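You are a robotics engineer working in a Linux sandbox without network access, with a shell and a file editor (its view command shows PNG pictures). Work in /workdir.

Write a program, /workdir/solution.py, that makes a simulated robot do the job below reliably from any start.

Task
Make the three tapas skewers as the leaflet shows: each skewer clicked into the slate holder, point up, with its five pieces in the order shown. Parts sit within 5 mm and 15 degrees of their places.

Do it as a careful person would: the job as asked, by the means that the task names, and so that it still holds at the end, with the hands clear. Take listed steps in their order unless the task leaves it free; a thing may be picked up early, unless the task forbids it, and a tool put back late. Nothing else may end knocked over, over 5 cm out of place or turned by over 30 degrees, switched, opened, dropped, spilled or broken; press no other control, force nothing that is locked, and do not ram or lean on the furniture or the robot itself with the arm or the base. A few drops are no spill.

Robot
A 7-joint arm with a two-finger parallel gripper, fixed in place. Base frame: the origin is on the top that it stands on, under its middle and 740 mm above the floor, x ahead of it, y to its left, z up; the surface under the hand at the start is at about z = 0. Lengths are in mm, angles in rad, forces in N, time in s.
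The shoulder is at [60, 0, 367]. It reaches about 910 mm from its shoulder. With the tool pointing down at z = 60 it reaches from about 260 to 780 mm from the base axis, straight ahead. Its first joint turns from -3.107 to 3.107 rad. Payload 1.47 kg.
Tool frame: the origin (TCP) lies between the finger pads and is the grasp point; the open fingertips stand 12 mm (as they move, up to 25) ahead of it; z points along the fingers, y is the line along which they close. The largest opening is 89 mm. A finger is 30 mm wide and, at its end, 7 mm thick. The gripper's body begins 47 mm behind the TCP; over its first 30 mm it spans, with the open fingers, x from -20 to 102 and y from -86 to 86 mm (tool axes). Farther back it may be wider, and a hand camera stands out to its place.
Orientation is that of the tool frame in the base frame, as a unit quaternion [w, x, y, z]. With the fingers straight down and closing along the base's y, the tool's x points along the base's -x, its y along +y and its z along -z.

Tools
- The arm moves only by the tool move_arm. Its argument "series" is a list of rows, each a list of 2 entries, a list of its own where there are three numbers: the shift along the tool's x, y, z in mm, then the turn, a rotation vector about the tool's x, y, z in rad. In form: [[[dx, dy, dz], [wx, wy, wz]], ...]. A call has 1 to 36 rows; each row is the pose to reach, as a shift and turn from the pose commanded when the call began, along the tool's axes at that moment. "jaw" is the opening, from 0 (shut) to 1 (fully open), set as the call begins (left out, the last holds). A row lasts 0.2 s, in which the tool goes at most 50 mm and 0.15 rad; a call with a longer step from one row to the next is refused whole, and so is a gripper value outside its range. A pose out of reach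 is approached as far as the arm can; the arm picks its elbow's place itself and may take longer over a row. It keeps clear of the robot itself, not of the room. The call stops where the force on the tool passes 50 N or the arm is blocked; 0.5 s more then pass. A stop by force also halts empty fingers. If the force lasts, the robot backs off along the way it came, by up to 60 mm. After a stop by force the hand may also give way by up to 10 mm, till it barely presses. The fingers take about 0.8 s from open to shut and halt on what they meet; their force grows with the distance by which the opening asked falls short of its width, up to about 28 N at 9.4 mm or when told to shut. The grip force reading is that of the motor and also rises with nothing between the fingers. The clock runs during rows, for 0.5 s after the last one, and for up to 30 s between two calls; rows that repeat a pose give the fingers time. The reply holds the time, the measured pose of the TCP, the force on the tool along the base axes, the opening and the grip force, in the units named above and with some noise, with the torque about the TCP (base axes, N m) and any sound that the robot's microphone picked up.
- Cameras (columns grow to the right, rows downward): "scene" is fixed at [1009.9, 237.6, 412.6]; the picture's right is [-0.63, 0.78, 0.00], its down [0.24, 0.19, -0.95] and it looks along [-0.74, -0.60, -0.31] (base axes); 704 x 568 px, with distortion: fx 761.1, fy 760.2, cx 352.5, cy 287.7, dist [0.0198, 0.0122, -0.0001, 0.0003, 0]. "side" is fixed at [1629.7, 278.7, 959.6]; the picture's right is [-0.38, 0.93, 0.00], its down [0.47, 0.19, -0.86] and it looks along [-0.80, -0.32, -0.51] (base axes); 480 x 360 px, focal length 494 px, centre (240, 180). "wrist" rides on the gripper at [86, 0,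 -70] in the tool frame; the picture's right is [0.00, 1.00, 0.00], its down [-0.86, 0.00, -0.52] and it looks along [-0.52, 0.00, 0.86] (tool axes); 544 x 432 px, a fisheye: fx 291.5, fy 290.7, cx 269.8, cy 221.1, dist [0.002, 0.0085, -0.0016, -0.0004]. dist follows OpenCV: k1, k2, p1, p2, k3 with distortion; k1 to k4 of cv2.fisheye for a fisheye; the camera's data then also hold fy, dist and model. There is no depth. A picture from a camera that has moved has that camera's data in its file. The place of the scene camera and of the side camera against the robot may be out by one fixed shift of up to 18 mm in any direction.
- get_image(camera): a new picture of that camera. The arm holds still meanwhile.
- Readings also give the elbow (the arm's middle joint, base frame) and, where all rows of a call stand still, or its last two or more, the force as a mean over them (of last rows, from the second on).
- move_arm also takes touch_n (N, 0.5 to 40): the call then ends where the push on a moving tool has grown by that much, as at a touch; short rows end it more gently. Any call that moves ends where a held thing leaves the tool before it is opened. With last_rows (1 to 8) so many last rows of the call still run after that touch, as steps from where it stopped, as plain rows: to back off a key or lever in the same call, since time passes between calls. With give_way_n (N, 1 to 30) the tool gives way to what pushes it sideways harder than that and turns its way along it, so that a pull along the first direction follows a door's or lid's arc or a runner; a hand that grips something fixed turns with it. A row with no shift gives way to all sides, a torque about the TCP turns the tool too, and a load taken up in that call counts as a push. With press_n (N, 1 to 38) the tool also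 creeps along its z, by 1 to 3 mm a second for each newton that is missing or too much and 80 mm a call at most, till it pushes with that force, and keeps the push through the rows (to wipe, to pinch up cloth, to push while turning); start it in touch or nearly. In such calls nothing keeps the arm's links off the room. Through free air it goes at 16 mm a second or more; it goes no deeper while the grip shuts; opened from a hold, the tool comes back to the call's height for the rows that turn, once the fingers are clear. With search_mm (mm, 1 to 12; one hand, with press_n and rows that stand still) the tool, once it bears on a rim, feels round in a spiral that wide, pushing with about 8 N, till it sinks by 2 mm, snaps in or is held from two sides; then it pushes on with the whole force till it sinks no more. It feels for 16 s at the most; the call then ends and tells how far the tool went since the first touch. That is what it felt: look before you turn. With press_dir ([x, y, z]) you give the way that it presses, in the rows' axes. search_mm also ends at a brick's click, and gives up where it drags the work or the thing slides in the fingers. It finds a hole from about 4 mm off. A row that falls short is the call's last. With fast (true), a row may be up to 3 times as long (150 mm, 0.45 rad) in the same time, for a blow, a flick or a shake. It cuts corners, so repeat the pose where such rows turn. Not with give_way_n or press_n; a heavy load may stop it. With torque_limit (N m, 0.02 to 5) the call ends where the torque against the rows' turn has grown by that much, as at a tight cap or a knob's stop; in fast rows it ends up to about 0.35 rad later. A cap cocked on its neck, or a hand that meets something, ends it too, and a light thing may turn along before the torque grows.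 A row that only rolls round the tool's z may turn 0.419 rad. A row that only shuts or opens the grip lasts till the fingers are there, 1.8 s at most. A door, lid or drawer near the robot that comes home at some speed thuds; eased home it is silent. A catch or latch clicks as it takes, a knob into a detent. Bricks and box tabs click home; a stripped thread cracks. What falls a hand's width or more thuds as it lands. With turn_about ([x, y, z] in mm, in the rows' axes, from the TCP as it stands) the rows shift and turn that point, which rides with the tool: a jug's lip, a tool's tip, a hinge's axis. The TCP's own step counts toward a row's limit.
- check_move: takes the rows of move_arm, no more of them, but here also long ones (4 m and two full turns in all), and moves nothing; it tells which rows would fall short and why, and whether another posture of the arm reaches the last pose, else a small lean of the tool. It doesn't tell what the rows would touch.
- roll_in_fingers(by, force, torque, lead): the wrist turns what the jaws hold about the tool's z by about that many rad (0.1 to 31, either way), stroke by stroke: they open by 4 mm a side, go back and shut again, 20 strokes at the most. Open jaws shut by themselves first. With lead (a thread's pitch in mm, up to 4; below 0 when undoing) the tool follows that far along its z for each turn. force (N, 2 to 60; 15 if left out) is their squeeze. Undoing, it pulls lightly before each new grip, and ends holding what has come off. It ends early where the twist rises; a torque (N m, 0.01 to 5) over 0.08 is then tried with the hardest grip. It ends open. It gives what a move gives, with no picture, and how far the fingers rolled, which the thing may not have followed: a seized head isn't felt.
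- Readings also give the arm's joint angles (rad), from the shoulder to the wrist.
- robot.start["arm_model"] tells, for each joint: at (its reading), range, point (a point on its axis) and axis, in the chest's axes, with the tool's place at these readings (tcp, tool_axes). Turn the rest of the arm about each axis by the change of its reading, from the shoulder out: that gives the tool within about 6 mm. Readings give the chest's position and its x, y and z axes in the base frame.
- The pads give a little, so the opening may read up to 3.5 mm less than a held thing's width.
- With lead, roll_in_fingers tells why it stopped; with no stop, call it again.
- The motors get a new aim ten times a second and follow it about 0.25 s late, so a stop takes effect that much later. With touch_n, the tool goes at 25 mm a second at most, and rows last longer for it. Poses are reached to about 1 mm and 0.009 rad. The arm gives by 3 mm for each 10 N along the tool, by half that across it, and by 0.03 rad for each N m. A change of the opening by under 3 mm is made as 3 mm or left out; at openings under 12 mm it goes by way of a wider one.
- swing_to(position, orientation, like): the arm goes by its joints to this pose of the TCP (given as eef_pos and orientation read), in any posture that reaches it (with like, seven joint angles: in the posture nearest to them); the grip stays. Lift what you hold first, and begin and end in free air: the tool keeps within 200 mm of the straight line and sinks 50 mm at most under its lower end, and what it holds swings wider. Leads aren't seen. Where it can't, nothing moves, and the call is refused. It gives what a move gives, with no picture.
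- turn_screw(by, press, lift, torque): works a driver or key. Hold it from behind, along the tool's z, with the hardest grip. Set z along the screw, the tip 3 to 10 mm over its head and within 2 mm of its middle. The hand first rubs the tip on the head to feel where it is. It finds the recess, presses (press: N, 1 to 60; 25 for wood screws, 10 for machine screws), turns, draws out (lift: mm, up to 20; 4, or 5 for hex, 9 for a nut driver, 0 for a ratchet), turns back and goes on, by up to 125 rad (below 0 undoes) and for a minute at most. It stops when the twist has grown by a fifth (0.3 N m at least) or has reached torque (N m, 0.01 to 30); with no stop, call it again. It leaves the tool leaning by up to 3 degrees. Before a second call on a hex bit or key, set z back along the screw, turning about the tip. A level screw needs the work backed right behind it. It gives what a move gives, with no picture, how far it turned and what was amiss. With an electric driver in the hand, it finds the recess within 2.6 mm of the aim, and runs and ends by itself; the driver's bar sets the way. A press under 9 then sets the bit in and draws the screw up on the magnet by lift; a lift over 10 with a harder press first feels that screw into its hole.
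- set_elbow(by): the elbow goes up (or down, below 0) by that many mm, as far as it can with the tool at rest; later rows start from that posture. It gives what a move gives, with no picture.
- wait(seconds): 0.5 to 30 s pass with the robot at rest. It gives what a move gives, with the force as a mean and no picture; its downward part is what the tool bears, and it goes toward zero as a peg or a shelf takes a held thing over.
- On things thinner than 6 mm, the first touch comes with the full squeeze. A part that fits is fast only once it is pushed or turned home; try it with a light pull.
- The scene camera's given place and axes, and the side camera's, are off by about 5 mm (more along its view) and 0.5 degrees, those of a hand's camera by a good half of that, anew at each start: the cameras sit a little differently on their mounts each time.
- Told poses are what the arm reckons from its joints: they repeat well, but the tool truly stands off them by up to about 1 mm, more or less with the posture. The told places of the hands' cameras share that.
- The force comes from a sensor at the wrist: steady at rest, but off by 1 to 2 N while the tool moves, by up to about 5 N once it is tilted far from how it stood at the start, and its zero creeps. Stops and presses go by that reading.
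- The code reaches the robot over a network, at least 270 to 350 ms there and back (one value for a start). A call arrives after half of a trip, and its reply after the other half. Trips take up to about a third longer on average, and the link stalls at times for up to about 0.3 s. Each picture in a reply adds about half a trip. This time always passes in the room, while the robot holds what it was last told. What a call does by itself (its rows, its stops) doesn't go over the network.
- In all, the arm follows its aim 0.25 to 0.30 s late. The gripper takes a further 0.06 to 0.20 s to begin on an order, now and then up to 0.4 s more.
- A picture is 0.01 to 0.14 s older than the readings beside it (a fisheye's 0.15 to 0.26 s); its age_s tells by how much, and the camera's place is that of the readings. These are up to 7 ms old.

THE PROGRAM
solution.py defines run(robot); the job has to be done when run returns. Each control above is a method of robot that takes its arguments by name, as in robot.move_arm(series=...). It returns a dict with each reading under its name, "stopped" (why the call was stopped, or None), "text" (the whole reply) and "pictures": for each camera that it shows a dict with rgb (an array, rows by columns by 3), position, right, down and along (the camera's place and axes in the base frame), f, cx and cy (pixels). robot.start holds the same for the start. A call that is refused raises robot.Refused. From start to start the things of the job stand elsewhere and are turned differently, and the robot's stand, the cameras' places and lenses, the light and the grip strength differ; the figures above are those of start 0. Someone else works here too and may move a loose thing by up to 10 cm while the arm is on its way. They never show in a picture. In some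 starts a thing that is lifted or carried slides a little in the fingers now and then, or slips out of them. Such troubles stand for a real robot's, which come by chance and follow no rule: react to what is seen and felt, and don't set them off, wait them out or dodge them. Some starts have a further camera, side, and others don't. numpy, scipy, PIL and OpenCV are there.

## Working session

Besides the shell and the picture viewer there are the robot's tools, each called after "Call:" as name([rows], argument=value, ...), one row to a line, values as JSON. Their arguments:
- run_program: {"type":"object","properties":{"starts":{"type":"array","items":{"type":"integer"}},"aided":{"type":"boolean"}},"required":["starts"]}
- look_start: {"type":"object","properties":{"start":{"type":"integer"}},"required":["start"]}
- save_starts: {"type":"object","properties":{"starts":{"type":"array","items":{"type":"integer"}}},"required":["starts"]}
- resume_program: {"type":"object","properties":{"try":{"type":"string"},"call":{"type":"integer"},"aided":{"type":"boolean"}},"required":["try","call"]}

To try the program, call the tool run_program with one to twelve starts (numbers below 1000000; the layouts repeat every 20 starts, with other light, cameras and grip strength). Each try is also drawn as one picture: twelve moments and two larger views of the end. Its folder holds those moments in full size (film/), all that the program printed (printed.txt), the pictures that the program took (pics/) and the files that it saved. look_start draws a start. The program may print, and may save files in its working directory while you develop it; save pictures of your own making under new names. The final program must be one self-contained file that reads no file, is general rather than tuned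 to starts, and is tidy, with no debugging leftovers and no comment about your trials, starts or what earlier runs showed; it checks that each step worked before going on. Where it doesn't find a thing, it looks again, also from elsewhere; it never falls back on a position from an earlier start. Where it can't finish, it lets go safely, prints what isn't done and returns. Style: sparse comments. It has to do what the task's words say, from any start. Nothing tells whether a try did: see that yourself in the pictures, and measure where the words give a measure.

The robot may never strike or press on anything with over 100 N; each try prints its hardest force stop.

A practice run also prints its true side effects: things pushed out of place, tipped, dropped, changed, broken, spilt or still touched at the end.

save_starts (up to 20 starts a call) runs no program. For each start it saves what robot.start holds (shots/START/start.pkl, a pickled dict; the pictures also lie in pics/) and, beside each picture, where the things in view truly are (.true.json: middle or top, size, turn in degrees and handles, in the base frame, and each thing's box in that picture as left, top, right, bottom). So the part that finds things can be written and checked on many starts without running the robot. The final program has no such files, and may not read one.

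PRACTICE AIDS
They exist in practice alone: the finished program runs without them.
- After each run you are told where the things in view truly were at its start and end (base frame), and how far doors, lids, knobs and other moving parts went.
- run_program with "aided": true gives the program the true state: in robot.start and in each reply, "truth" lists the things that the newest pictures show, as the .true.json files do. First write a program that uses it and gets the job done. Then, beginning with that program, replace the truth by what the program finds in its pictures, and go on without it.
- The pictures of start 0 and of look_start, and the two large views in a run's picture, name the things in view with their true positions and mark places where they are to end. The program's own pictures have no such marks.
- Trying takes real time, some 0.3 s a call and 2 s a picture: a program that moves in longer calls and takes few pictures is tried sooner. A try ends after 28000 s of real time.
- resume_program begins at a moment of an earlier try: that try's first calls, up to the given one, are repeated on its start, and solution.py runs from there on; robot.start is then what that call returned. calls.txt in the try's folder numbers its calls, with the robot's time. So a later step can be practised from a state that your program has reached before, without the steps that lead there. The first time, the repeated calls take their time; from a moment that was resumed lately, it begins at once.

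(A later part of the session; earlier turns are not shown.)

```bash
cd /workdir && cat dev/p4_pieces.py dev/p5_world.py
```

```text
CIRCLE = heading(np.arange(5, 366, 20.0))


def silhouettes(kind, centres, frames, eye):
    """Closed outlines of a shape as seen from the eye, for many places at once."""
    shape, sight = SHAPES[kind], centres - eye
    along = unit(sight)
    across = unit(np.cross(along, [0.6, 0.8, 0.0]))
    normals = CIRCLE @ np.stack([across, np.cross(along, across), along], axis=1)
    normals = (normals - (along * shape.radius / np.linalg.norm(sight, axis=1)[:, None])[:, None]) @ frames
    half = shape.height / 2
    if kind == "cheese":
        points = np.sign(normals) * [shape.radius, shape.radius, half]
    else:
        c2, flat = half ** 2 / (1 - (shape.end / shape.radius) ** 2), np.hypot(normals[..., :1], normals[..., 1:2])
        z = np.clip(c2 * normals[..., 2:] / np.sqrt(c2 * normals[..., 2:] ** 2 + (shape.radius * flat) ** 2), -half, half)
        points = np.dstack([normals[..., :2] / flat * shape.radius * np.sqrt(1 - z * z / c2), z])
    return centres[:, None] + points @ frames.transpose(0, 2, 1)


def edge_strength(view, curves, steps):
    """Mean strength, 0 to 1, of the picture's edges along each of the curves."""
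    pixels = view.project(curves)
    runs = np.diff(pixels, axis=1)[:, :, None]
    length = np.linalg.norm(runs, axis=-1) + 1e-6
    pixels = (pixels[:, :-1, None] + runs * (np.arange(steps)[:, None] + 0.5) / steps).reshape(len(curves), -1, 2)
    dx, dy = (sample(image, pixels).reshape(runs.shape[:2] + (steps, 3)) for image in view.slopes)
    across = np.linalg.norm(dx * runs[..., 1:] - dy * runs[..., :1], axis=-1) / length
    along = np.linalg.norm(dx * runs[..., :1] + dy * runs[..., 1:], axis=-1) / length
    strength = np.maximum(across - 0.7 * along, 0)
    return ((strength / (strength + 0.12)).mean(axis=2) * length[..., 0]).sum(axis=1) / length.sum(axis=(1, 2))


def evidence(view, kind, centres, frames):
    """How well the outline and the mouth of the bore show, for many places at once."""
    shape = SHAPES[kind]
    facing = (unit(view.eye - centres) * frames[:, :, 2]).sum(axis=1)
    ends = centres + np.sign(facing)[:, None] * frames[:, :, 2] * shape.height / 2

    def on_end(curve):
        return ends[:, None] + curve @ frames.transpose(0, 2, 1)

    outline = edge_strength(view, silhouettes(kind, centres, frames, view.eye), 5 if kind == "cheese" else 2)
    if shape.end > 0.9 * shape.radius:
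        rim = heading(np.arange(45, 406, 90.0)) * np.sqrt(2) if kind == "cheese" else CIRCLE
        outline = 0.6 * outline + 0.4 * edge_strength(view, on_end(rim * shape.end), 36 // (len(rim) - 1))
    mouth = edge_strength(view, on_end(CIRCLE[::2] * shape.bore), 2)
    return outline, mouth * np.clip(3 * np.abs(facing) - 0.5, 0, 1)


class Piece:
    """A piece by its middle and its axes; the third axis runs along the bore."""

    def __init__(self, kind, centre, frame=np.eye(3)):
        self.kind, self.shape, self.centre, self.frame = kind, SHAPES[kind], np.array(centre, float), frame

    @property
    def upright(self):
        return abs(self.frame[2, 2]) > 0.97

    def fitted(self, views, pose, spread, count=60, rounds=6):
        """The best fitting piece among pose(parameters), which gives centres and frames."""
        def score(tries):
            seen = [evidence(view, self.kind, *pose(tries)) for view in views]
            return np.mean([outline + 0.35 * mouth for outline, mouth in seen], axis=0)

        best, value = climb(score, np.zeros(len(spread)), spread, count, rounds)
        centres, frames = pose(best[None])
        piece = Piece(self.kind, centres[0], frames[0])
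        piece.outline, piece.mouth = np.mean([evidence(view, self.kind, centres, frames) for view in views], axis=0)[:, 0]
        piece.off_colour = np.mean([piece.colour_misfit(view) for view in views])
        piece.merit = value - 0.12 * piece.off_colour
        return piece

    def standing(self, views, spread=2.5):
        """Fits the place on its level, and for cheese the turn."""
        def pose(tries):
            return self.centre + tries * [1, 1, 0], yawed(tries[:, 2]) @ self.frame

        if self.kind == "cheese":
            return self.fitted(views, pose, [spread, spread, 25.0], 160, 7)
        return self.fitted(views, pose, [spread, spread, 0.0])

    def tints(self, view):
        outline = silhouettes(self.kind, self.centre[None], self.frame[None], view.eye)[0]
        return view.at(view.tint, self.centre + (outline - self.centre) * np.array([0.5, 0.7])[:, None, None]).reshape(-1, 3)

    def colour_misfit(self, view):
        tints = self.tints(view)
        return np.percentile(np.min([unlike(tints, colour) for colour in self.shape.colours], axis=0), 40)


def blobs(view, centre, reach):
    """Places and tints of whatever is about as large as a piece and unlike its surroundings."""
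    step = 2.0
    grid = level_grid(np.append(centre[:2], 14.0), reach, step)
    top = view.at(view.tint, grid)
    inside, smooth = ring_mean(top, 2 / step, 8 / step), cv2.GaussianBlur(top, (0, 0), 1.0)
    shifts = (heading(np.arange(0, 360, 30.0))[:, :2] * 21 / step).round().astype(int)
    contrast = np.sort([np.linalg.norm((inside - np.roll(smooth, shift, (0, 1))) * [1.5, 1.5, 1], axis=2)
                        for shift in shifts], axis=0)[1:5].mean(axis=0)
    return [(grid[i], inside[i]) for i in peaks(contrast.astype(np.float32), 0.15, 7)
            if min(*i, len(grid) - max(i)) > 21 / step]


LEAFLET = (-212.0, 0.0), (212.0, 306.0)
LEAFLET_LEAN = 30.0
DARK_PRINT = [((73, 26), (195, 75)), ((-46, 21), (45, 43)), ((-195, 208), (-78, 238))]
PEDESTAL = (-135.0, -132.0, 105.0), (155.0, 132.0, 105.0)


def on_leaflet(places, spots):
    """Points of the leaning board, for its places (x, y, yaw) and spots (across, up) on it."""
    lean = np.radians(LEAFLET_LEAN)
    points = np.column_stack([-spots[:, 0], -np.sin(lean) * spots[:, 1], np.cos(lean) * spots[:, 1]])
    return points @ np.swapaxes(yawed(places[..., 2]), -1, -2) + (places * [1, 1, 0])[..., None, :]


def border(low, high, step):
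    points = lattice(low, high, step)
    return points[(np.isclose(points, low) | np.isclose(points, high))[:, :2].any(axis=1)]


def find_leaflet(views, holder):
    def match(gap):
        dark = np.vstack([border(np.add(low, 3), np.add(high, -3), 9) for low, high in DARK_PRINT])
        light = np.vstack([border(np.add(low, -gap), np.add(high, gap), 9) for low, high in DARK_PRINT])

        def score(places):
            total = 0.0
            for view, (spots, sign) in itertools.product(views, ((dark, -1), (light, 1))):
                pixels = view.project(on_leaflet(places, spots))
                shade = np.clip(sample(view.tint, pixels)[..., 2] + 0.5, -0.3, 0.3)
                total = total + sign * (shade * sample(view.free, pixels)).mean(axis=1)
            return total / len(views)
        return score

    behind = np.append(holder.place(0, -170)[:2], holder.yaw)
    place, _ = climb(match(7), behind, [50, 30, 8], 500, 5)
    place, quality = climb(match(3), place, [4, 4, 1], 100, 6)
    note("leaflet", place, quality)  #D
    if quality < 0.07:
        raise Trouble("the leaflet is not found")
    return place


def find_trays(views, holder):
    """Middle, half size and yaw of each tray."""
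    step = 2.0
    grid = level_grid(holder.top * [1, 1, 0] + 8 * UP, 600, step)
    seen = [view.at(view.free, grid) * unit(view.eye - grid)[..., 2] ** 4 for view in views]
    blue = sum(w * (view.at(view.tint, grid)[..., 1] > TRAY_TINT[1] / 2) for view, w in zip(views, seen))
    mask = cv2.morphologyEx((blue > 0.5 * sum(seen) + 0.01).astype(np.uint8), cv2.MORPH_OPEN, np.ones((7, 7)))
    trays = []
    for contour in cv2.findContours(mask, cv2.RETR_EXTERNAL, cv2.CHAIN_APPROX_NONE)[0]:
        middle, size, yaw = cv2.minAreaRect(contour)
        if min(size) * step > 150:
            trays.append(((grid[0, 0] + np.append(middle, 0) * step) * [1, 1, 0], np.array(size) * step / 2, yaw))
    return trays


def woodiness(views, feet, heights):
    """For upright skewers on the feet: how far the shafts stand out from what is beside them."""
    total, weight = 0.0, 1e-6
    for view in views:
        shafts = feet[..., None, :] * [1, 1, 0] + np.outer(heights, UP)
        side = 4.5 * unit(np.cross(shafts - view.eye, UP))
        wood = view.tint @ np.float32([1.0, -1.0, 0.0])
        left, middle, right = (view.at(wood, shafts + k * side) for k in (-1, 0, 1))
        seen = view.at(view.free, shafts)
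        total = total + (seen * np.clip(middle - (left + right) / 2 - np.abs(left - right) / 2, 0, 0.5)).sum(axis=-1)
        weight = weight + seen.sum(axis=-1)
    return total / (weight + len(heights) / 2)


def find_skewers(views, trays):
    """Feet of the skewers that stand on the trays."""
    heights, found = TRAY_FLOOR + HANDLE_LENGTH + np.linspace(8, 0.8 * SHAFT_LENGTH, 8), []
    for middle, half, _ in trays:
        grid = level_grid(middle + TRAY_FLOOR * UP, half.max(), 2.0)
        score = woodiness(views, grid, heights).astype(np.float32)
        for i in peaks(score, 0.06, 12)[:5]:
            near = level_grid(grid[i], 2.5, 0.25).reshape(-1, 3)
            fine = woodiness(views, near, heights)
            note("skewer?", near[fine.argmax()], round(fine.max(), 2))  #D
            if fine.max() > 0.13:
                found.append(near[fine.argmax()])
    return found


class World:
    """What stands where: the holder, the leaflet, the trays, the skewers and the pieces."""

    def __init__(self, views, holder):
        self.holder, self.table = holder, holder.top[2] - HOLDER_SIZE[2]
        self.leaflet, self.trays = find_leaflet(views, holder), find_trays(views, holder)
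        self.skewers = find_skewers(views, self.trays)
        self.sockets, self.stacks, self.pieces = list(self.skewers), {}, []
        for view in views:
            self.observe(view)

    def surface(self, point):
        if (np.abs((point - self.holder.top) @ yawed(self.holder.yaw))[:2] < HOLDER_SIZE[:2] / 2).all():
            return self.holder.top[2]
        inside = any((np.abs((point - middle) @ yawed(yaw))[:2] < half).all() for middle, half, yaw in self.trays)
        return self.table + TRAY_FLOOR * inside

    def stack_top(self, index):
        filled = sum(SHAPES[kind].height for kind in self.stacks[index])
        return self.holder.hole(index) + UP * (HANDLE_LENGTH - SEAT_DEPTH + filled)

    def point_of(self, index):
        return self.holder.hole(index) + UP * (HANDLE_LENGTH - SEAT_DEPTH + SHAFT_LENGTH)

    def posts(self):
        """Upright round things as (foot, top, radius)."""
        posts = [(foot, foot[2] + SOCKET_TOP - TRAY_FLOOR, 11.0) for foot in self.sockets]
        for foot in self.skewers:
            posts += [(foot, foot[2] + HANDLE_LENGTH, 6.0), (foot, foot[2] + HANDLE_LENGTH + SHAFT_LENGTH, 2.0)]
        for index, stack in self.stacks.items():
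            foot = self.holder.hole(index)
            posts += [(foot, self.stack_top(index)[2], 15.0 if stack else 6.0), (foot, self.point_of(index)[2], 2.0)]
        return posts

    def obstacles(self, but=None):
        """Balls (x, y, z, radius) on everything that the hand must keep off, but one thing."""
        size = HOLDER_SIZE / 2 * [1, 1, 0]
        parts = [(self.holder.top + lattice(-size, size, 7) @ yawed(self.holder.yaw).T, 0.0),
                 (on_leaflet(self.leaflet, lattice(*LEAFLET, 11)), 4.0), (lattice(*PEDESTAL, 14), 2.0)]
        for middle, half, yaw in self.trays:
            rim = border([*(2.5 - half), 0], [*(half - 2.5), 0], 3) @ yawed(yaw).T
            parts.append((middle + rim + UP * (self.table + TRAY_RIM - 3), 3.0))
        for foot, top, radius in self.posts():
            if but is None or apart(foot, but) > 5:
                parts.append((lattice(foot, [*foot[:2], max(top - 0.6 * radius, foot[2])], 5), radius))
        for piece in self.pieces:
            if but is None or apart(piece.centre, but) > 5:
                parts.append((piece.centre[None], 1.15 * max(piece.shape.radius, piece.shape.height / 2) + 1))
        return np.vstack([np.column_stack([points, np.full(len(points), radius)]) for points, radius in parts])

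    def open_to_view(self, view):
        """1 where a loose piece would show in the picture."""
        mask = view.free.copy()
        for low in lattice(LEAFLET[0], np.array(LEAFLET[1]) - [106, 102], 106):
            view.cover(mask, on_leaflet(self.leaflet, lattice(low + [0, 6], low + [106, 108], 55)))
        view.cover(mask, lattice(*PEDESTAL, 60))
        for foot, top, radius in self.posts():
            if radius > 3:
                view.cover(mask, np.vstack([foot + CIRCLE * radius, [*foot[:2], top] + CIRCLE * radius]))
        return mask

    def identify(self, view, spot, tint):
        """The standing piece that explains a blob best."""
        fits = []
        for kind in sorted(set(sum(RECIPES.values(), []))):
            if min(unlike(tint, colour) for colour in SHAPES[kind].colours) < 5:
                level = self.surface(view.on_level(spot, self.holder.top[2] + 10))
                level = level if level > SOCKET_TOP else self.surface(spot)
                fits.append(Piece(kind, view.on_level(spot, level + SHAPES[kind].height / 2)).standing([view]))
        return max(fits, key=lambda piece: piece.merit, default=None)

    def observe(self, view):
        """Brings the pieces up to date where the picture shows them well."""
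        mask = self.open_to_view(view)

        def shown(point):
            steep = view.eye[2] - point[2] > 0.75 * np.linalg.norm(view.eye - point)
            return steep and view.at(mask, point + CIRCLE * 11).min() > 0.99

        found = []
        for spot, tint in blobs(view, view.eye, 0.9 * view.eye[2] + 20):
            if shown(spot) and apart(spot, self.holder.top) < 480:
                piece = self.identify(view, spot, tint)
                if piece and piece.merit > 0.2: note("   blob", piece.kind, piece.centre, np.round([piece.merit, piece.outline, piece.mouth, piece.off_colour], 2).tolist())  #D
                if piece and piece.merit > 0.42 and piece.outline > 0.33:
                    found.append(piece)
        kept = [piece for piece in self.pieces if not shown(piece.centre) or piece.colour_misfit(view) < 2.5]
        self.pieces = []
        for piece in sorted(found, key=lambda piece: -piece.merit) + kept:
            if all(apart(piece.centre, other.centre) > 16 for other in self.pieces):
                self.pieces.append(piece)
```

```bash
cd /workdir && cat dev/p6_job.py dev/dbg.py build.sh
```

```text
CRUISE, OVERHEAD = 200.0, 330.0
Grasp = namedtuple("Grasp", "pose opening lift merit")


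class Cook:
    def __init__(self, robot):
        self.arm, self.world, self.held = Arm(robot), None, None

    # Looking

    def find_holder(self):
        arm = self.arm
        arm.rise(OVERHEAD + 25, width=FULL_OPENING)
        start = arm.facing(arm.p)
        for facing in start + np.array([0, -40, 40, -80, 80, -120, 120]):
            tag("search", facing)  #D
            pose = Pose(arm.model.foot + 420 * heading(facing) + OVERHEAD * UP, facing + 120, 10)
            if abs(facing) < 135 and arm.swing(pose):
                dots = find_dots(arm.look())
                if dots is not None:
                    return Holder.from_dots(dots)
        raise Trouble("the holder is not found")

    def outlook(self, holder, x, y, z, swivel, lean):
        point = holder.place(x, y, z)
        return Pose(point, self.arm.unwound(point, holder.yaw + 90 + swivel), lean)

    def survey(self):
        arm, holder, views = self.arm, self.find_holder(), []
        for place in ((0, -40, 260, 0, 5), (-240, -30, 250, -50, 20), (-130, -20, 230, -40, 38), (0, 0, 185, 0, 38),
                      (60, 20, 200, -80, 20), (280, 0, 190, -70, 15), (200, -40, 200, -30, 38)):
            tag("survey", place[:2])  #D
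            if not arm.go(self.outlook(holder, *place)):
                raise Trouble("the arm is held up while looking round")
            views.append(arm.look())
        arm.mount, holder = calibrate(views, holder)
        table = holder.top + lattice((-90, 65, -32), (90, 100, -32), 8) @ yawed(holder.yaw).T
        arm.white = np.median(np.vstack([view.at(view.rgb, table)[view.at(view.free, table) > 0.99] for view in views]), axis=0)
        for view in views:
            view.remount(arm.mount)
            view.white = arm.white
        note("cal", arm.mount * [1e3, 1e3, 1e3, 1, 1, 1], holder.top, round(holder.yaw, 2), arm.white)  #D
        self.world = World(views, holder)
        note("world", len(self.world.skewers), [(p.kind, p.centre.round().tolist()) for p in self.world.pieces])  #D

    def look_round(self):
        for place in ((0, -50, 190, -30, 15), (-260, -30, 190, -60, 20), (270, 0, 190, -60, 20), (0, 90, 190, -40, 30)):
            tag("round", place[:2])  #D
            self.travel(self.outlook(self.world.holder, *place), FULL_OPENING)
            self.world.observe(self.arm.look())

    def drift(self, view):
        """How far the holder shows off its known place; a holder that was moved is found anew."""
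        holder = self.world.holder
        seen = [(dot, dot_place(view, dot)) for dot in holder.dots()]
        shifts = [place - dot for dot, place in seen if place is not None]
        note("drift", np.array(shifts)[:, :2].tolist() if 0 else np.round(shifts, 1).tolist())  #D
        if len(shifts) < 2 or np.linalg.norm(shifts, axis=1).max() > 3.5:
            dots = find_dots(view)
            if dots is None:
                raise Trouble("the holder is out of sight")
            self.world.holder = Holder.from_dots(dots + UP * self.world.table)
            return None
        return np.mean(shifts, axis=0)

    # Moving

    def travel(self, goal, width=None, height=CRUISE):
        """Up, across and down; by way of a swing overhead where the straight way is awkward."""
        arm, cloud = self.arm, self.world.obstacles()
        for z in np.arange(height, OVERHEAD, 30.0) if arm.pose else ():
            up, over = arm.pose.at(max(z, arm.pose.point[2])), goal.at(max(z, goal.point[2]))
            across = [up] + up.toward(over, 20)
            if clearance(across, max(arm.opening, width or 0), cloud) > 10 and arm.ease(*across[::4]) > 0.02:
                if width is not None and arm.pose.point[2] < CRUISE - 15:
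                    self.must(arm.go(up))
                if arm.go(up, over, goal, width=width):
                    return
                self.must(not arm.stopped)
                break
        note("swinging")  #D
        self.must(arm.rise(OVERHEAD + 25) or not arm.stopped)
        self.must(arm.swing(goal.at(OVERHEAD)))
        self.must(arm.go(goal, width=width))

    def must(self, arrived):
        if not arrived:
            raise Trouble(self.arm.stopped or "a pose is out of reach")

    def best_grasp(self, foot, width, azimuths, leans, lifts, cloud, slacks=(16, 8)):
        """The roomiest way down to a thing on this foot that the arm can do with ease."""
        arm, options = self.arm, []
        cloud = cloud[apart(cloud[:, :3], foot) < 420]
        for azimuth, lean, lift, slack in itertools.product(azimuths, leans, lifts, slacks):
            pose = Pose(foot + lift * UP, arm.unwound(foot, azimuth), lean)
            way = [pose.shifted(h * UP) for h in (0, 10, 22, 36, 55, 80, 105, 135, 165, 200)]
            gap = clearance(way, width + slack, cloud)
            if gap > 4:
                gap = min(gap, clearance(way[:1], width, cloud))
                swivel = abs(pose.azimuth - arm.unwound(foot, self.world.holder.yaw + 90))
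                merit = min(gap, 14) - 0.02 * swivel - 3 * (pose.azimuth < arm.facing(foot)) - 0.5 * (lift - lifts[0]) + 0.3 * (slack - slacks[0]) - 0.05 * abs(lean - LEAN)
                options += [Grasp(pose, width + slack, lift, merit)] * int(gap > 4)
        best, eases = None, {}
        for grasp in sorted(options, key=lambda grasp: -grasp.merit):
            if best and grasp.merit < best.merit:
                break
            key = grasp.pose.azimuth, grasp.pose.lean
            if key not in eases:
                eases[key] = arm.ease(grasp.pose, grasp.pose.at(CRUISE))
            merit = grasp.merit - 30 * max(0.35 - eases[key], 0)
            if eases[key] > 0.03 and (not best or merit > best.merit):
                best = grasp._replace(merit=merit)
        return best

    # Skewers

    def take_skewer(self):
        arm, world = self.arm, self.world
        plans = [(self.best_grasp(foot + UP * (world.table + HANDLE_LENGTH), 3, range(0, 360, 10), [LEAN], [1.5],
                                  world.obstacles(but=foot), slacks=(22,)), foot) for foot in world.skewers]
        plans = [plan for plan in plans if plan[0]]
        if not plans:
            raise Trouble("no skewer stands within reach")
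        grasp, foot = max(plans, key=lambda plan: plan[0].merit)
        note("skewer grasp", grasp.pose.point, grasp.pose.azimuth, grasp.merit)  #D
        self.travel(grasp.pose.shifted(55 * UP), grasp.opening)
        handle = Piece("handle", grasp.pose.point - UP * (grasp.lift + HANDLE_LENGTH / 2)).standing([arm.look()], 1.0)
        note("handle", handle.centre - foot, handle.outline, handle.mouth, handle.off_colour)  #D
        self.must(arm.go(grasp.pose.shifted(10 * UP)))
        self.must(arm.go(grasp.pose, step=4, touch_n=3))
        arm.grip(0)
        world.skewers = [other for other in world.skewers if other is not foot]
        self.held = "skewer"
        self.must(arm.go(grasp.pose.shifted(25 * UP), step=10))

    def set_skewer(self, index):
        arm, world = self.arm, self.world
        tag("skewer", index)  #D
        self.take_skewer()
        hole = world.holder.hole(index)
        above = Pose(hole + UP * (HANDLE_LENGTH + 25), arm.unwound(hole, world.holder.yaw + 90))
        self.travel(above, height=CRUISE + HANDLE_LENGTH)
        drift = self.drift(arm.look())
        above = above.shifted(0.8 * drift)
        self.must(arm.go(above.shifted(-19 * UP)))
        arm.go(above.at(hole[2] + HANDLE_LENGTH - SEAT_DEPTH - 3), step=2.5, touch_n=5)
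        note("touch at", arm.pose.point - hole)  #D
        clicked = "snap" in arm.text
        for force in (14, 24, 32, 38):
            if not clicked:
                arm.press(force, 5)
                clicked = "snap" in arm.text
                note("pressed", arm.pose.point - hole)  #D
        arm.press(2, 4)
        note("eased", arm.pose.point - hole)  #D
        arm.grip(25)
        self.held = None
        world.stacks[index] = []
        self.must(arm.go(above.at(CRUISE)))
        if not clicked:
            raise Trouble("the skewer did not click in")

    # Pieces

    def plan(self, piece, leans):
        shape = piece.shape
        highest = shape.height - 7 if shape.end > 0.9 * shape.radius else shape.height / 2 - 4
        azimuths = bearing(piece.frame[:, 0]) + np.arange(0, 360, 90) if piece.kind == "cheese" else range(0, 360, 10)
        return self.best_grasp(piece.centre - UP * shape.height / 2, 2 * shape.radius, azimuths, leans,
                               [2.5, highest], self.world.obstacles(but=piece.centre))

    def choose(self, kind):
        """The handiest piece of a kind, and how to take it."""
        for attempt in range(2):
            for leans in ([LEAN], [25, 12, 0, -15]):
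                plans = [(self.plan(piece, leans), piece) for piece in self.world.pieces if piece.kind == kind]
                plans = [plan for plan in plans if plan[0]]
                if plans:
                    return max(plans, key=lambda plan: plan[0].merit)
            if not attempt:
                self.look_round()
        raise Trouble(f"no {kind} is found within reach")

    def take(self, kind):
        arm, world = self.arm, self.world
        for _ in range(5):
            grasp, piece = self.choose(kind)
            note("grasp", piece.centre, round(grasp.pose.azimuth), grasp.pose.lean, grasp.opening, grasp.lift, round(grasp.merit, 1))  #D
            tag("look", kind)  #D
            self.travel(grasp.pose.shifted(45 * UP), grasp.opening)
            view = arm.look()
            world.observe(view)
            seen = Piece(kind, piece.centre, piece.frame).standing([view], 1.5)
            note("seen", seen.centre, np.round([seen.merit, seen.outline, seen.mouth, seen.off_colour], 2).tolist())  #D
            world.pieces = [other for other in world.pieces if apart(other.centre, piece.centre) > 5]
            if seen.merit > 0.35 and apart(seen.centre, piece.centre) < 5:
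                break
        else:
            raise Trouble(f"the {kind} is not where it was seen")
        pose = grasp.pose.shifted((seen.centre - piece.centre) * [1, 1, 0])
        if kind == "cheese":
            pose = Pose(pose.point, pose.azimuth + wrap(bearing(seen.frame[:, 0]) - pose.azimuth, 90), pose.lean)
        self.must(arm.go(pose.shifted(30 * UP)))
        self.must(arm.go(pose, step=5, touch_n=3))
        arm.grip(piece.shape.grip)
        if arm.squeeze < 1.0:
            raise Trouble(f"the {kind} is not felt between the fingers")
        self.held = kind
        return grasp._replace(pose=pose)

    def free_spot(self, kind, lean, lift):
        world, cloud = self.world, self.world.obstacles()
        spots = np.vstack([middle + lattice([*(45 - half), 0], [*(half - 45), 0], 30) @ yawed(yaw).T
                           for middle, half, yaw in world.trays]) + UP * (world.table + TRAY_FLOOR)
        for spot in spots[np.argsort(apart(spots, world.holder.place(0, 80)))]:
            if (apart(cloud[:, :3], spot) - cloud[:, 3]).min() > 32:
                ways = [self.best_grasp(spot, 2 * SHAPES[kind].radius, range(0, 360, 20), [angle], [lift], cloud, (16,))
                        for angle in (lean, LEAN)]
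                if all(way and way.merit > 5 for way in ways):
                    return ways[0]
        raise Trouble("there is no free spot on the trays")

    def move_aside(self, kind, grasp):
        """Sets the held piece down where the leaning hand can take it."""
        arm, way = self.arm, self.free_spot(kind, grasp.pose.lean, grasp.lift)
        tag("aside", kind)  #D
        self.travel(way.pose.shifted(8 * UP))
        arm.go(way.pose, step=2, touch_n=2)
        arm.grip(way.opening)
        self.held = None
        self.world.pieces.append(Piece(kind, way.pose.point + UP * (SHAPES[kind].height / 2 - way.lift), yawed(way.pose.azimuth)))

    def in_hand(self, view, kind, lift):
        pose = self.arm.pose
        centre, axes = pose.point + self.arm.p - pose.p + UP * (SHAPES[kind].height / 2 - lift), yawed(pose.azimuth)

        squashed = axes * [1, np.clip(self.arm.opening / 2 / SHAPES[kind].radius, 0.8, 1), 1]

        def place(tries):
            return centre + tries[:, :3] @ axes.T, squashed @ turn(np.outer(tries[:, 3], [0, 1, 0]))

        piece = Piece(kind, centre, axes).fitted([view], place, [2.5, 0.6, 1.0, 0.1], 200, 8)
        note("in hand", (piece.centre - centre) @ axes, "tilt", round(np.degrees((piece.frame[:, 2] @ axes)[0]), 1), np.round([piece.merit, piece.outline, piece.mouth, piece.off_colour], 2).tolist())  #D
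        return piece

    def thread(self, index, kind):
        arm, world, shape = self.arm, self.world, SHAPES[kind]
        grasp = self.take(kind)
        if grasp.pose.lean != LEAN:
            self.move_aside(kind, grasp)
            grasp = self.take(kind)
        tag("hover", kind, index)  #D
        point = world.point_of(index)
        hover = Pose(point + UP * (grasp.lift + 12), arm.unwound(point, world.holder.yaw + 90))
        self.travel(hover)
        view = arm.look()
        drift, piece = self.drift(view), self.in_hand(view, kind, grasp.lift)
        mouth = piece.centre - piece.frame[:, 2] * shape.height / 4
        aligned = hover.shifted((point + 0.7 * drift - mouth + arm.p - hover.p) * [1, 1, 0])
        self.must(arm.go(aligned.shifted(-6 * UP)))
        arm.go(aligned.at(world.stack_top(index)[2] + grasp.lift + 2), step=5, touch_n=2.5)
        note("down", arm.pose.point - world.stack_top(index) - grasp.lift * UP)  #D
        arm.grip(2 * shape.radius + 10)
        self.held = None
        self.must(arm.go(aligned.at(CRUISE - 10)))
        tag("check", kind, index)  #D
        view = arm.look()
        top = Piece(kind, world.stack_top(index) + UP * shape.height / 2, yawed(world.holder.yaw)).standing([view], 1.0)
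        note("on skewer", top.centre - point, round(bearing(top.frame[:, 0])), np.round([top.merit, top.outline, top.mouth, top.off_colour], 2).tolist())  #D
        world.stacks[index].append(kind)

    def work(self):
        self.survey()
        for index in range(len(RECIPES)):
            self.set_skewer(index)
        for layer in zip(*RECIPES.values()):
            for index, kind in enumerate(layer):
                self.thread(index, kind)
        self.look_round()


def run(robot):
    cook = Cook(robot)
    try:
        cook.work()
    except Trouble as trouble:
        print("Not done:", trouble)


import pickle as _pickle, time as _time
np.set_printoptions(precision=1, suppress=True, linewidth=200)
_LOG = open("log.txt", "w")
_META, _TAG, _TRUTH = [], [""], {}
_STD = ('time_s', 'eef_pos', 'orientation', 'wrist_force', 'wrist_torque', 'opening', 'grasp_force', 'joint angles',
        'elbow', 'chest position', 'chest axes', "joints allow a turn about the tool's z of")


def note(*a):
    print(*a, file=_LOG)
    _LOG.flush()


def tag(*a):
    _TAG[0] = " ".join(str(x) for x in a)
    note("##", _TAG[0])


class _Spy:
    def __init__(self, robot):
        self._r, self.start, self.n, self.last = robot, robot.start, 0, robot.start

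    def __getattr__(self, name):
        def call(**kw):
            try:
                r = getattr(self._r, name)(**kw)
            except self._r.Refused as e:
                note("REFUSED", name, e)
                raise
            self.n += 1
            if name == "get_image":
                _META.append(dict(tag=_TAG[0], cam=kw["camera"], truth=r.get("truth"), p=self.last["eef_pos"],
                                  quat=self.last["orientation"], opening=self.last["opening"], n=self.n))
                _pickle.dump(_META, open("meta.pkl", "wb"))
                if r.get("truth") is not None:
                    _TRUTH["now"] = r["truth"]
                note(self.n, "pic", len(_META) - 1, kw["camera"])
            elif name == "check_move":
                note(self.n, "check", {k: v for k, v in r.items() if k in ("text", "stopped")}, list(r))
            else:
                self.last = r
                extra = [l for l in r["text"].split("\n") if l.split(":")[0] not in _STD]
                note(self.n, name[:5], len(kw.get("series", [])), {k: np.round(v, 2).tolist() for k, v in kw.items() if k not in ("series", "like", "orientation", "position")} or "",
                     "t", r["time_s"], "p", r["eef_pos"], "F", r["wrist_force"], "o", r["opening"], r["grasp_force"],
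                     "q", np.array(r["joint angles"]), r["stopped"] or "", extra or "")
            return r
        return getattr(self._r, name) if name == "Refused" else call


_run = run


def run(robot):
    _run(_Spy(robot))
#!/bin/bash
# build.sh dev|final [extra]
cd /workdir
if [ "$1" = final ]; then cat dev/p[0-9]_*.py | grep -v '#D$' > solution.py
else cat dev/p[0-9]_*.py $2 dev/dbg.py > solution.py; fi
python -m pyflakes solution.py 2>/dev/null; python -c "import ast;ast.parse(open('solution.py').read())"; wc -l solution.py
```

```bash
cd /workdir && ls runs/010_start0 && cut -c1-230 runs/010_start0/log.txt | grep -v blob | tail -50
```

```text
calls.txt
film
film.png
log.txt
meta.pkl
pics
printed.txt
solution.py
## skewer 0
skewer grasp [ 471.4 -384.7   46. ] 39.99999999999999 12.998426982834866
18 move_ 8 {'jaw': 0.28} t 38.9 p [467.7, -388.1, 129.6] F [0.9, 0.0, 0.3] o 24.7 0.0 q [-0.9  0.7 -0.1  1.8  0.9  1.  -2.3]  
19 pic 8 wrist
handle [ 0.1 -0.6 20.5] 0.5818477884286595 0.10490821405028383 1.230057
20 move_ 3  t 41.0 p [467.1, -388.1, 85.3] F [0.9, 0.2, 0.5] o 24.7 0.1 q [-0.9  0.8 -0.1  1.7  0.9  1.  -2.3]  
21 move_ 4 {'touch_n': 3} t 42.7 p [467.5, -387.9, 75.3] F [0.7, 0.1, 0.5] o 24.7 0.0 q [-0.9  0.8 -0.1  1.7  1.   1.  -2.4]  
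22 move_ 2 {'jaw': 0.0} t 44.4 p [467.4, -387.9, 75.3] F [0.6, 0.1, 0.4] o 3.1 24.5 q [-0.9  0.8 -0.1  1.7  1.   1.  -2.4]  ['mean force: [0.65, 0.17, 0.46]']
23 move_ 4  t 46.1 p [467.4, -387.6, 99.7] F [0.6, 0.2, 0.1] o 3.1 25.0 q [-0.9  0.7 -0.1  1.7  0.9  1.  -2.3]  
24 move_ 18  t 50.6 p [346.1, -284.4, 125.9] F [1.0, -0.1, 1.3] o 3.1 25.4 q [-0.9  0.5 -0.1  2.   0.4  1.2 -2.8]  
25 pic 9 wrist
drift [[0.3, -0.5, 0.0], [0.1, -0.4, 0.0], [0.2, -0.5, 0.0]]
26 move_ 2  t 52.5 p [346.3, -285.1, 107.2] F [0.6, 0.0, 1.2] o 3.1 24.8 q [-0.9  0.6 -0.1  2.   0.4  1.2 -2.8]  
27 move_ 12 {'touch_n': 5} t 55.5 p [346.0, -285.4, 86.4] F [0.4, 0.3, 2.1] o 3.1 25.1 q [-0.9  0.6 -0.1  2.   0.4  1.2 -2.8] stopped in row 11: the force on the tool changed by as much as was asked; the commanded pose now lies on
touch at [-0.4 -0.6 25. ]
28 move_ 5 {'press_n': 14, 'press_dir': [-0.61, -0.0, 0.79]} t 57.4 p [346.5, -285.9, 86.2] F [-1.8, 2.9, 13.1] o 3.1 25.1 q [-0.9  0.6 -0.1  1.9  0.4  1.2 -2.8]  ['mean force: [-1.55, 2.57, 12.78]']
pressed [ 0.1 -1.1 24.8]
29 move_ 5 {'press_n': 24, 'press_dir': [-0.62, 0.0, 0.79]} t 59.3 p [346.3, -286.4, 83.0] F [-4.8, 4.0, 21.1] o 3.1 24.8 q [-0.9  0.6 -0.1  1.9  0.4  1.2 -2.8]  ['mean force: [-3.8, 3.47, 20.84]', 'heard: snap']
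pressed [-0.1 -1.6 21.6]
30 move_ 4 {'press_n': 2, 'press_dir': [-0.61, 0.0, 0.79]} t 61.0 p [346.0, -285.9, 83.0] F [-1.5, -0.8, 1.5] o 3.1 24.5 q [-0.9  0.6 -0.1  2.   0.4  1.2 -2.8]  ['mean force: [-1.33, -0.02, 3.76]']
eased [-0.4 -1.1 21.6]
31 move_ 2 {'jaw': 0.28} t 62.6 p [346.8, -285.4, 83.2] F [1.0, -0.2, 1.1] o 24.7 0.1 q [-0.9  0.6 -0.1  2.   0.4  1.2 -2.8]  ['mean force: [0.36, -0.28, 1.28]']
32 move_ 5  t 64.6 p [346.7, -285.2, 229.0] F [1.0, 0.0, 1.0] o 24.7 0.1 q [-0.9  0.3 -0.1  1.9  0.4  1.5 -2.7]  
## skewer 1
skewer grasp [ 551.7 -384.7   46. ] 40.0 12.998426982834866
33 move_ 13 {'jaw': 0.28} t 68.3 p [547.8, -387.5, 128.9] F [0.7, 0.1, 0.2] o 24.7 0.1 q [-0.8  0.8 -0.   1.5  0.9  1.  -2.1]  
34 pic 10 wrist
handle [-0.3 -0.1 20.5] 0.5916594209630736 0.05898185748308565 1.2702789
35 move_ 3  t 70.3 p [548.0, -387.2, 84.4] F [0.8, 0.3, 0.2] o 24.7 0.0 q [-0.8  0.9 -0.   1.5  0.9  1.  -2.2]  
36 move_ 4 {'touch_n': 3} t 72.1 p [548.4, -387.2, 75.1] F [0.8, 0.1, 0.2] o 24.7 0.0 q [-0.8  0.9 -0.   1.5  0.9  0.9 -2.2]  
37 move_ 2 {'jaw': 0.0} t 74.0 p [548.4, -387.1, 75.1] F [0.9, 0.0, 0.2] o 3.1 25.1 q [-0.8  0.9 -0.   1.5  0.9  0.9 -2.2]  ['mean force: [0.78, 0.08, 0.2]']
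38 move_ 4  t 75.7 p [547.5, -387.8, 99.6] F [0.8, -0.1, 0.0] o 3.1 24.9 q [-0.8  0.9 -0.1  1.5  0.9  1.  -2.2]  
39 move_ 18  t 80.2 p [276.4, -285.6, 126.2] F [1.0, -0.1, 1.3] o 3.1 24.4 q [-1.   0.5 -0.1  2.1  0.4  1.2 -2.9]  
40 pic 11 wrist
drift [[0.1, -0.3, 0.0], [-0.2, -0.3, 0.0], [-0.4, -0.3, 0.0]]
41 move_ 2  t 82.0 p [276.2, -285.1, 106.6] F [1.1, -0.2, 1.3] o 3.1 25.0 q [-1.   0.5 -0.1  2.1  0.4  1.2 -2.9]  
42 move_ 12 {'touch_n': 5} t 83.7 p [276.3, -285.2, 102.7] F [1.0, 0.0, 1.5] o 3.1 24.7 q [-1.   0.5 -0.1  2.1  0.4  1.2 -2.9] stopped in row 4: the force on the tool changed by as much as was asked; the commanded pose now lies on
touch at [-0.1 -0.3 41.3]
43 move_ 5 {'press_n': 14, 'press_dir': [-0.62, -0.0, 0.79]} t 85.6 p [276.7, -285.6, 102.7] F [-0.8, 2.9, 13.4] o 3.1 25.1 q [-1.   0.5 -0.1  2.1  0.4  1.2 -2.9]  ['mean force: [-0.6, 2.63, 13.01]']
pressed [ 0.3 -0.7 41.3]
44 move_ 5 {'press_n': 24, 'press_dir': [-0.62, 0.0, 0.78]} t 87.6 p [276.6, -287.9, 101.7] F [-2.0, 2.1, 22.3] o 3.1 25.2 q [-1.   0.5 -0.1  2.1  0.4  1.2 -2.9]  ['mean force: [-2.03, 2.76, 21.12]']
pressed [ 0.2 -3.  40.3]
45 move_ 5 {'press_n': 32, 'press_dir': [-0.62, 0.0, 0.79]} t 89.5 p [277.1, -288.2, 101.1] F [-4.1, 3.4, 31.5] o 3.1 24.8 q [-1.   0.5 -0.1  2.1  0.4  1.2 -2.9]  ['mean force: [-3.88, 3.22, 30.29]']
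pressed [ 0.7 -3.3 39.7]
46 move_ 5 {'press_n': 38, 'press_dir': [-0.62, 0.0, 0.78]} t 91.5 p [277.1, -288.5, 101.0] F [-4.5, 4.5, 37.9] o 3.1 24.6 q [-1.   0.5 -0.1  2.1  0.4  1.2 -2.9]  ['mean force: [-4.48, 4.19, 37.05]']
pressed [ 0.7 -3.6 39.6]
47 move_ 4 {'press_n': 2, 'press_dir': [-0.62, 0.01, 0.78]} t 93.2 p [276.3, -285.6, 100.6] F [1.0, -0.1, 1.2] o 3.1 24.6 q [-1.   0.5 -0.1  2.1  0.4  1.2 -2.9]  ['mean force: [0.21, 0.28, 7.11]']
eased [-0.1 -0.7 39.2]
48 move_ 2 {'jaw': 0.28} t 94.9 p [276.4, -285.5, 100.6] F [1.0, -0.1, 1.3] o 24.7 0.0 q [-1.   0.5 -0.1  2.1  0.4  1.2 -2.9]  ['mean force: [0.98, -0.09, 1.21]']
49 move_ 5  t 96.9 p [276.4, -284.2, 229.3] F [1.0, -0.2, 0.8] o 24.7 0.1 q [-1.   0.2 -0.1  2.1  0.3  1.5 -2.8]  
```

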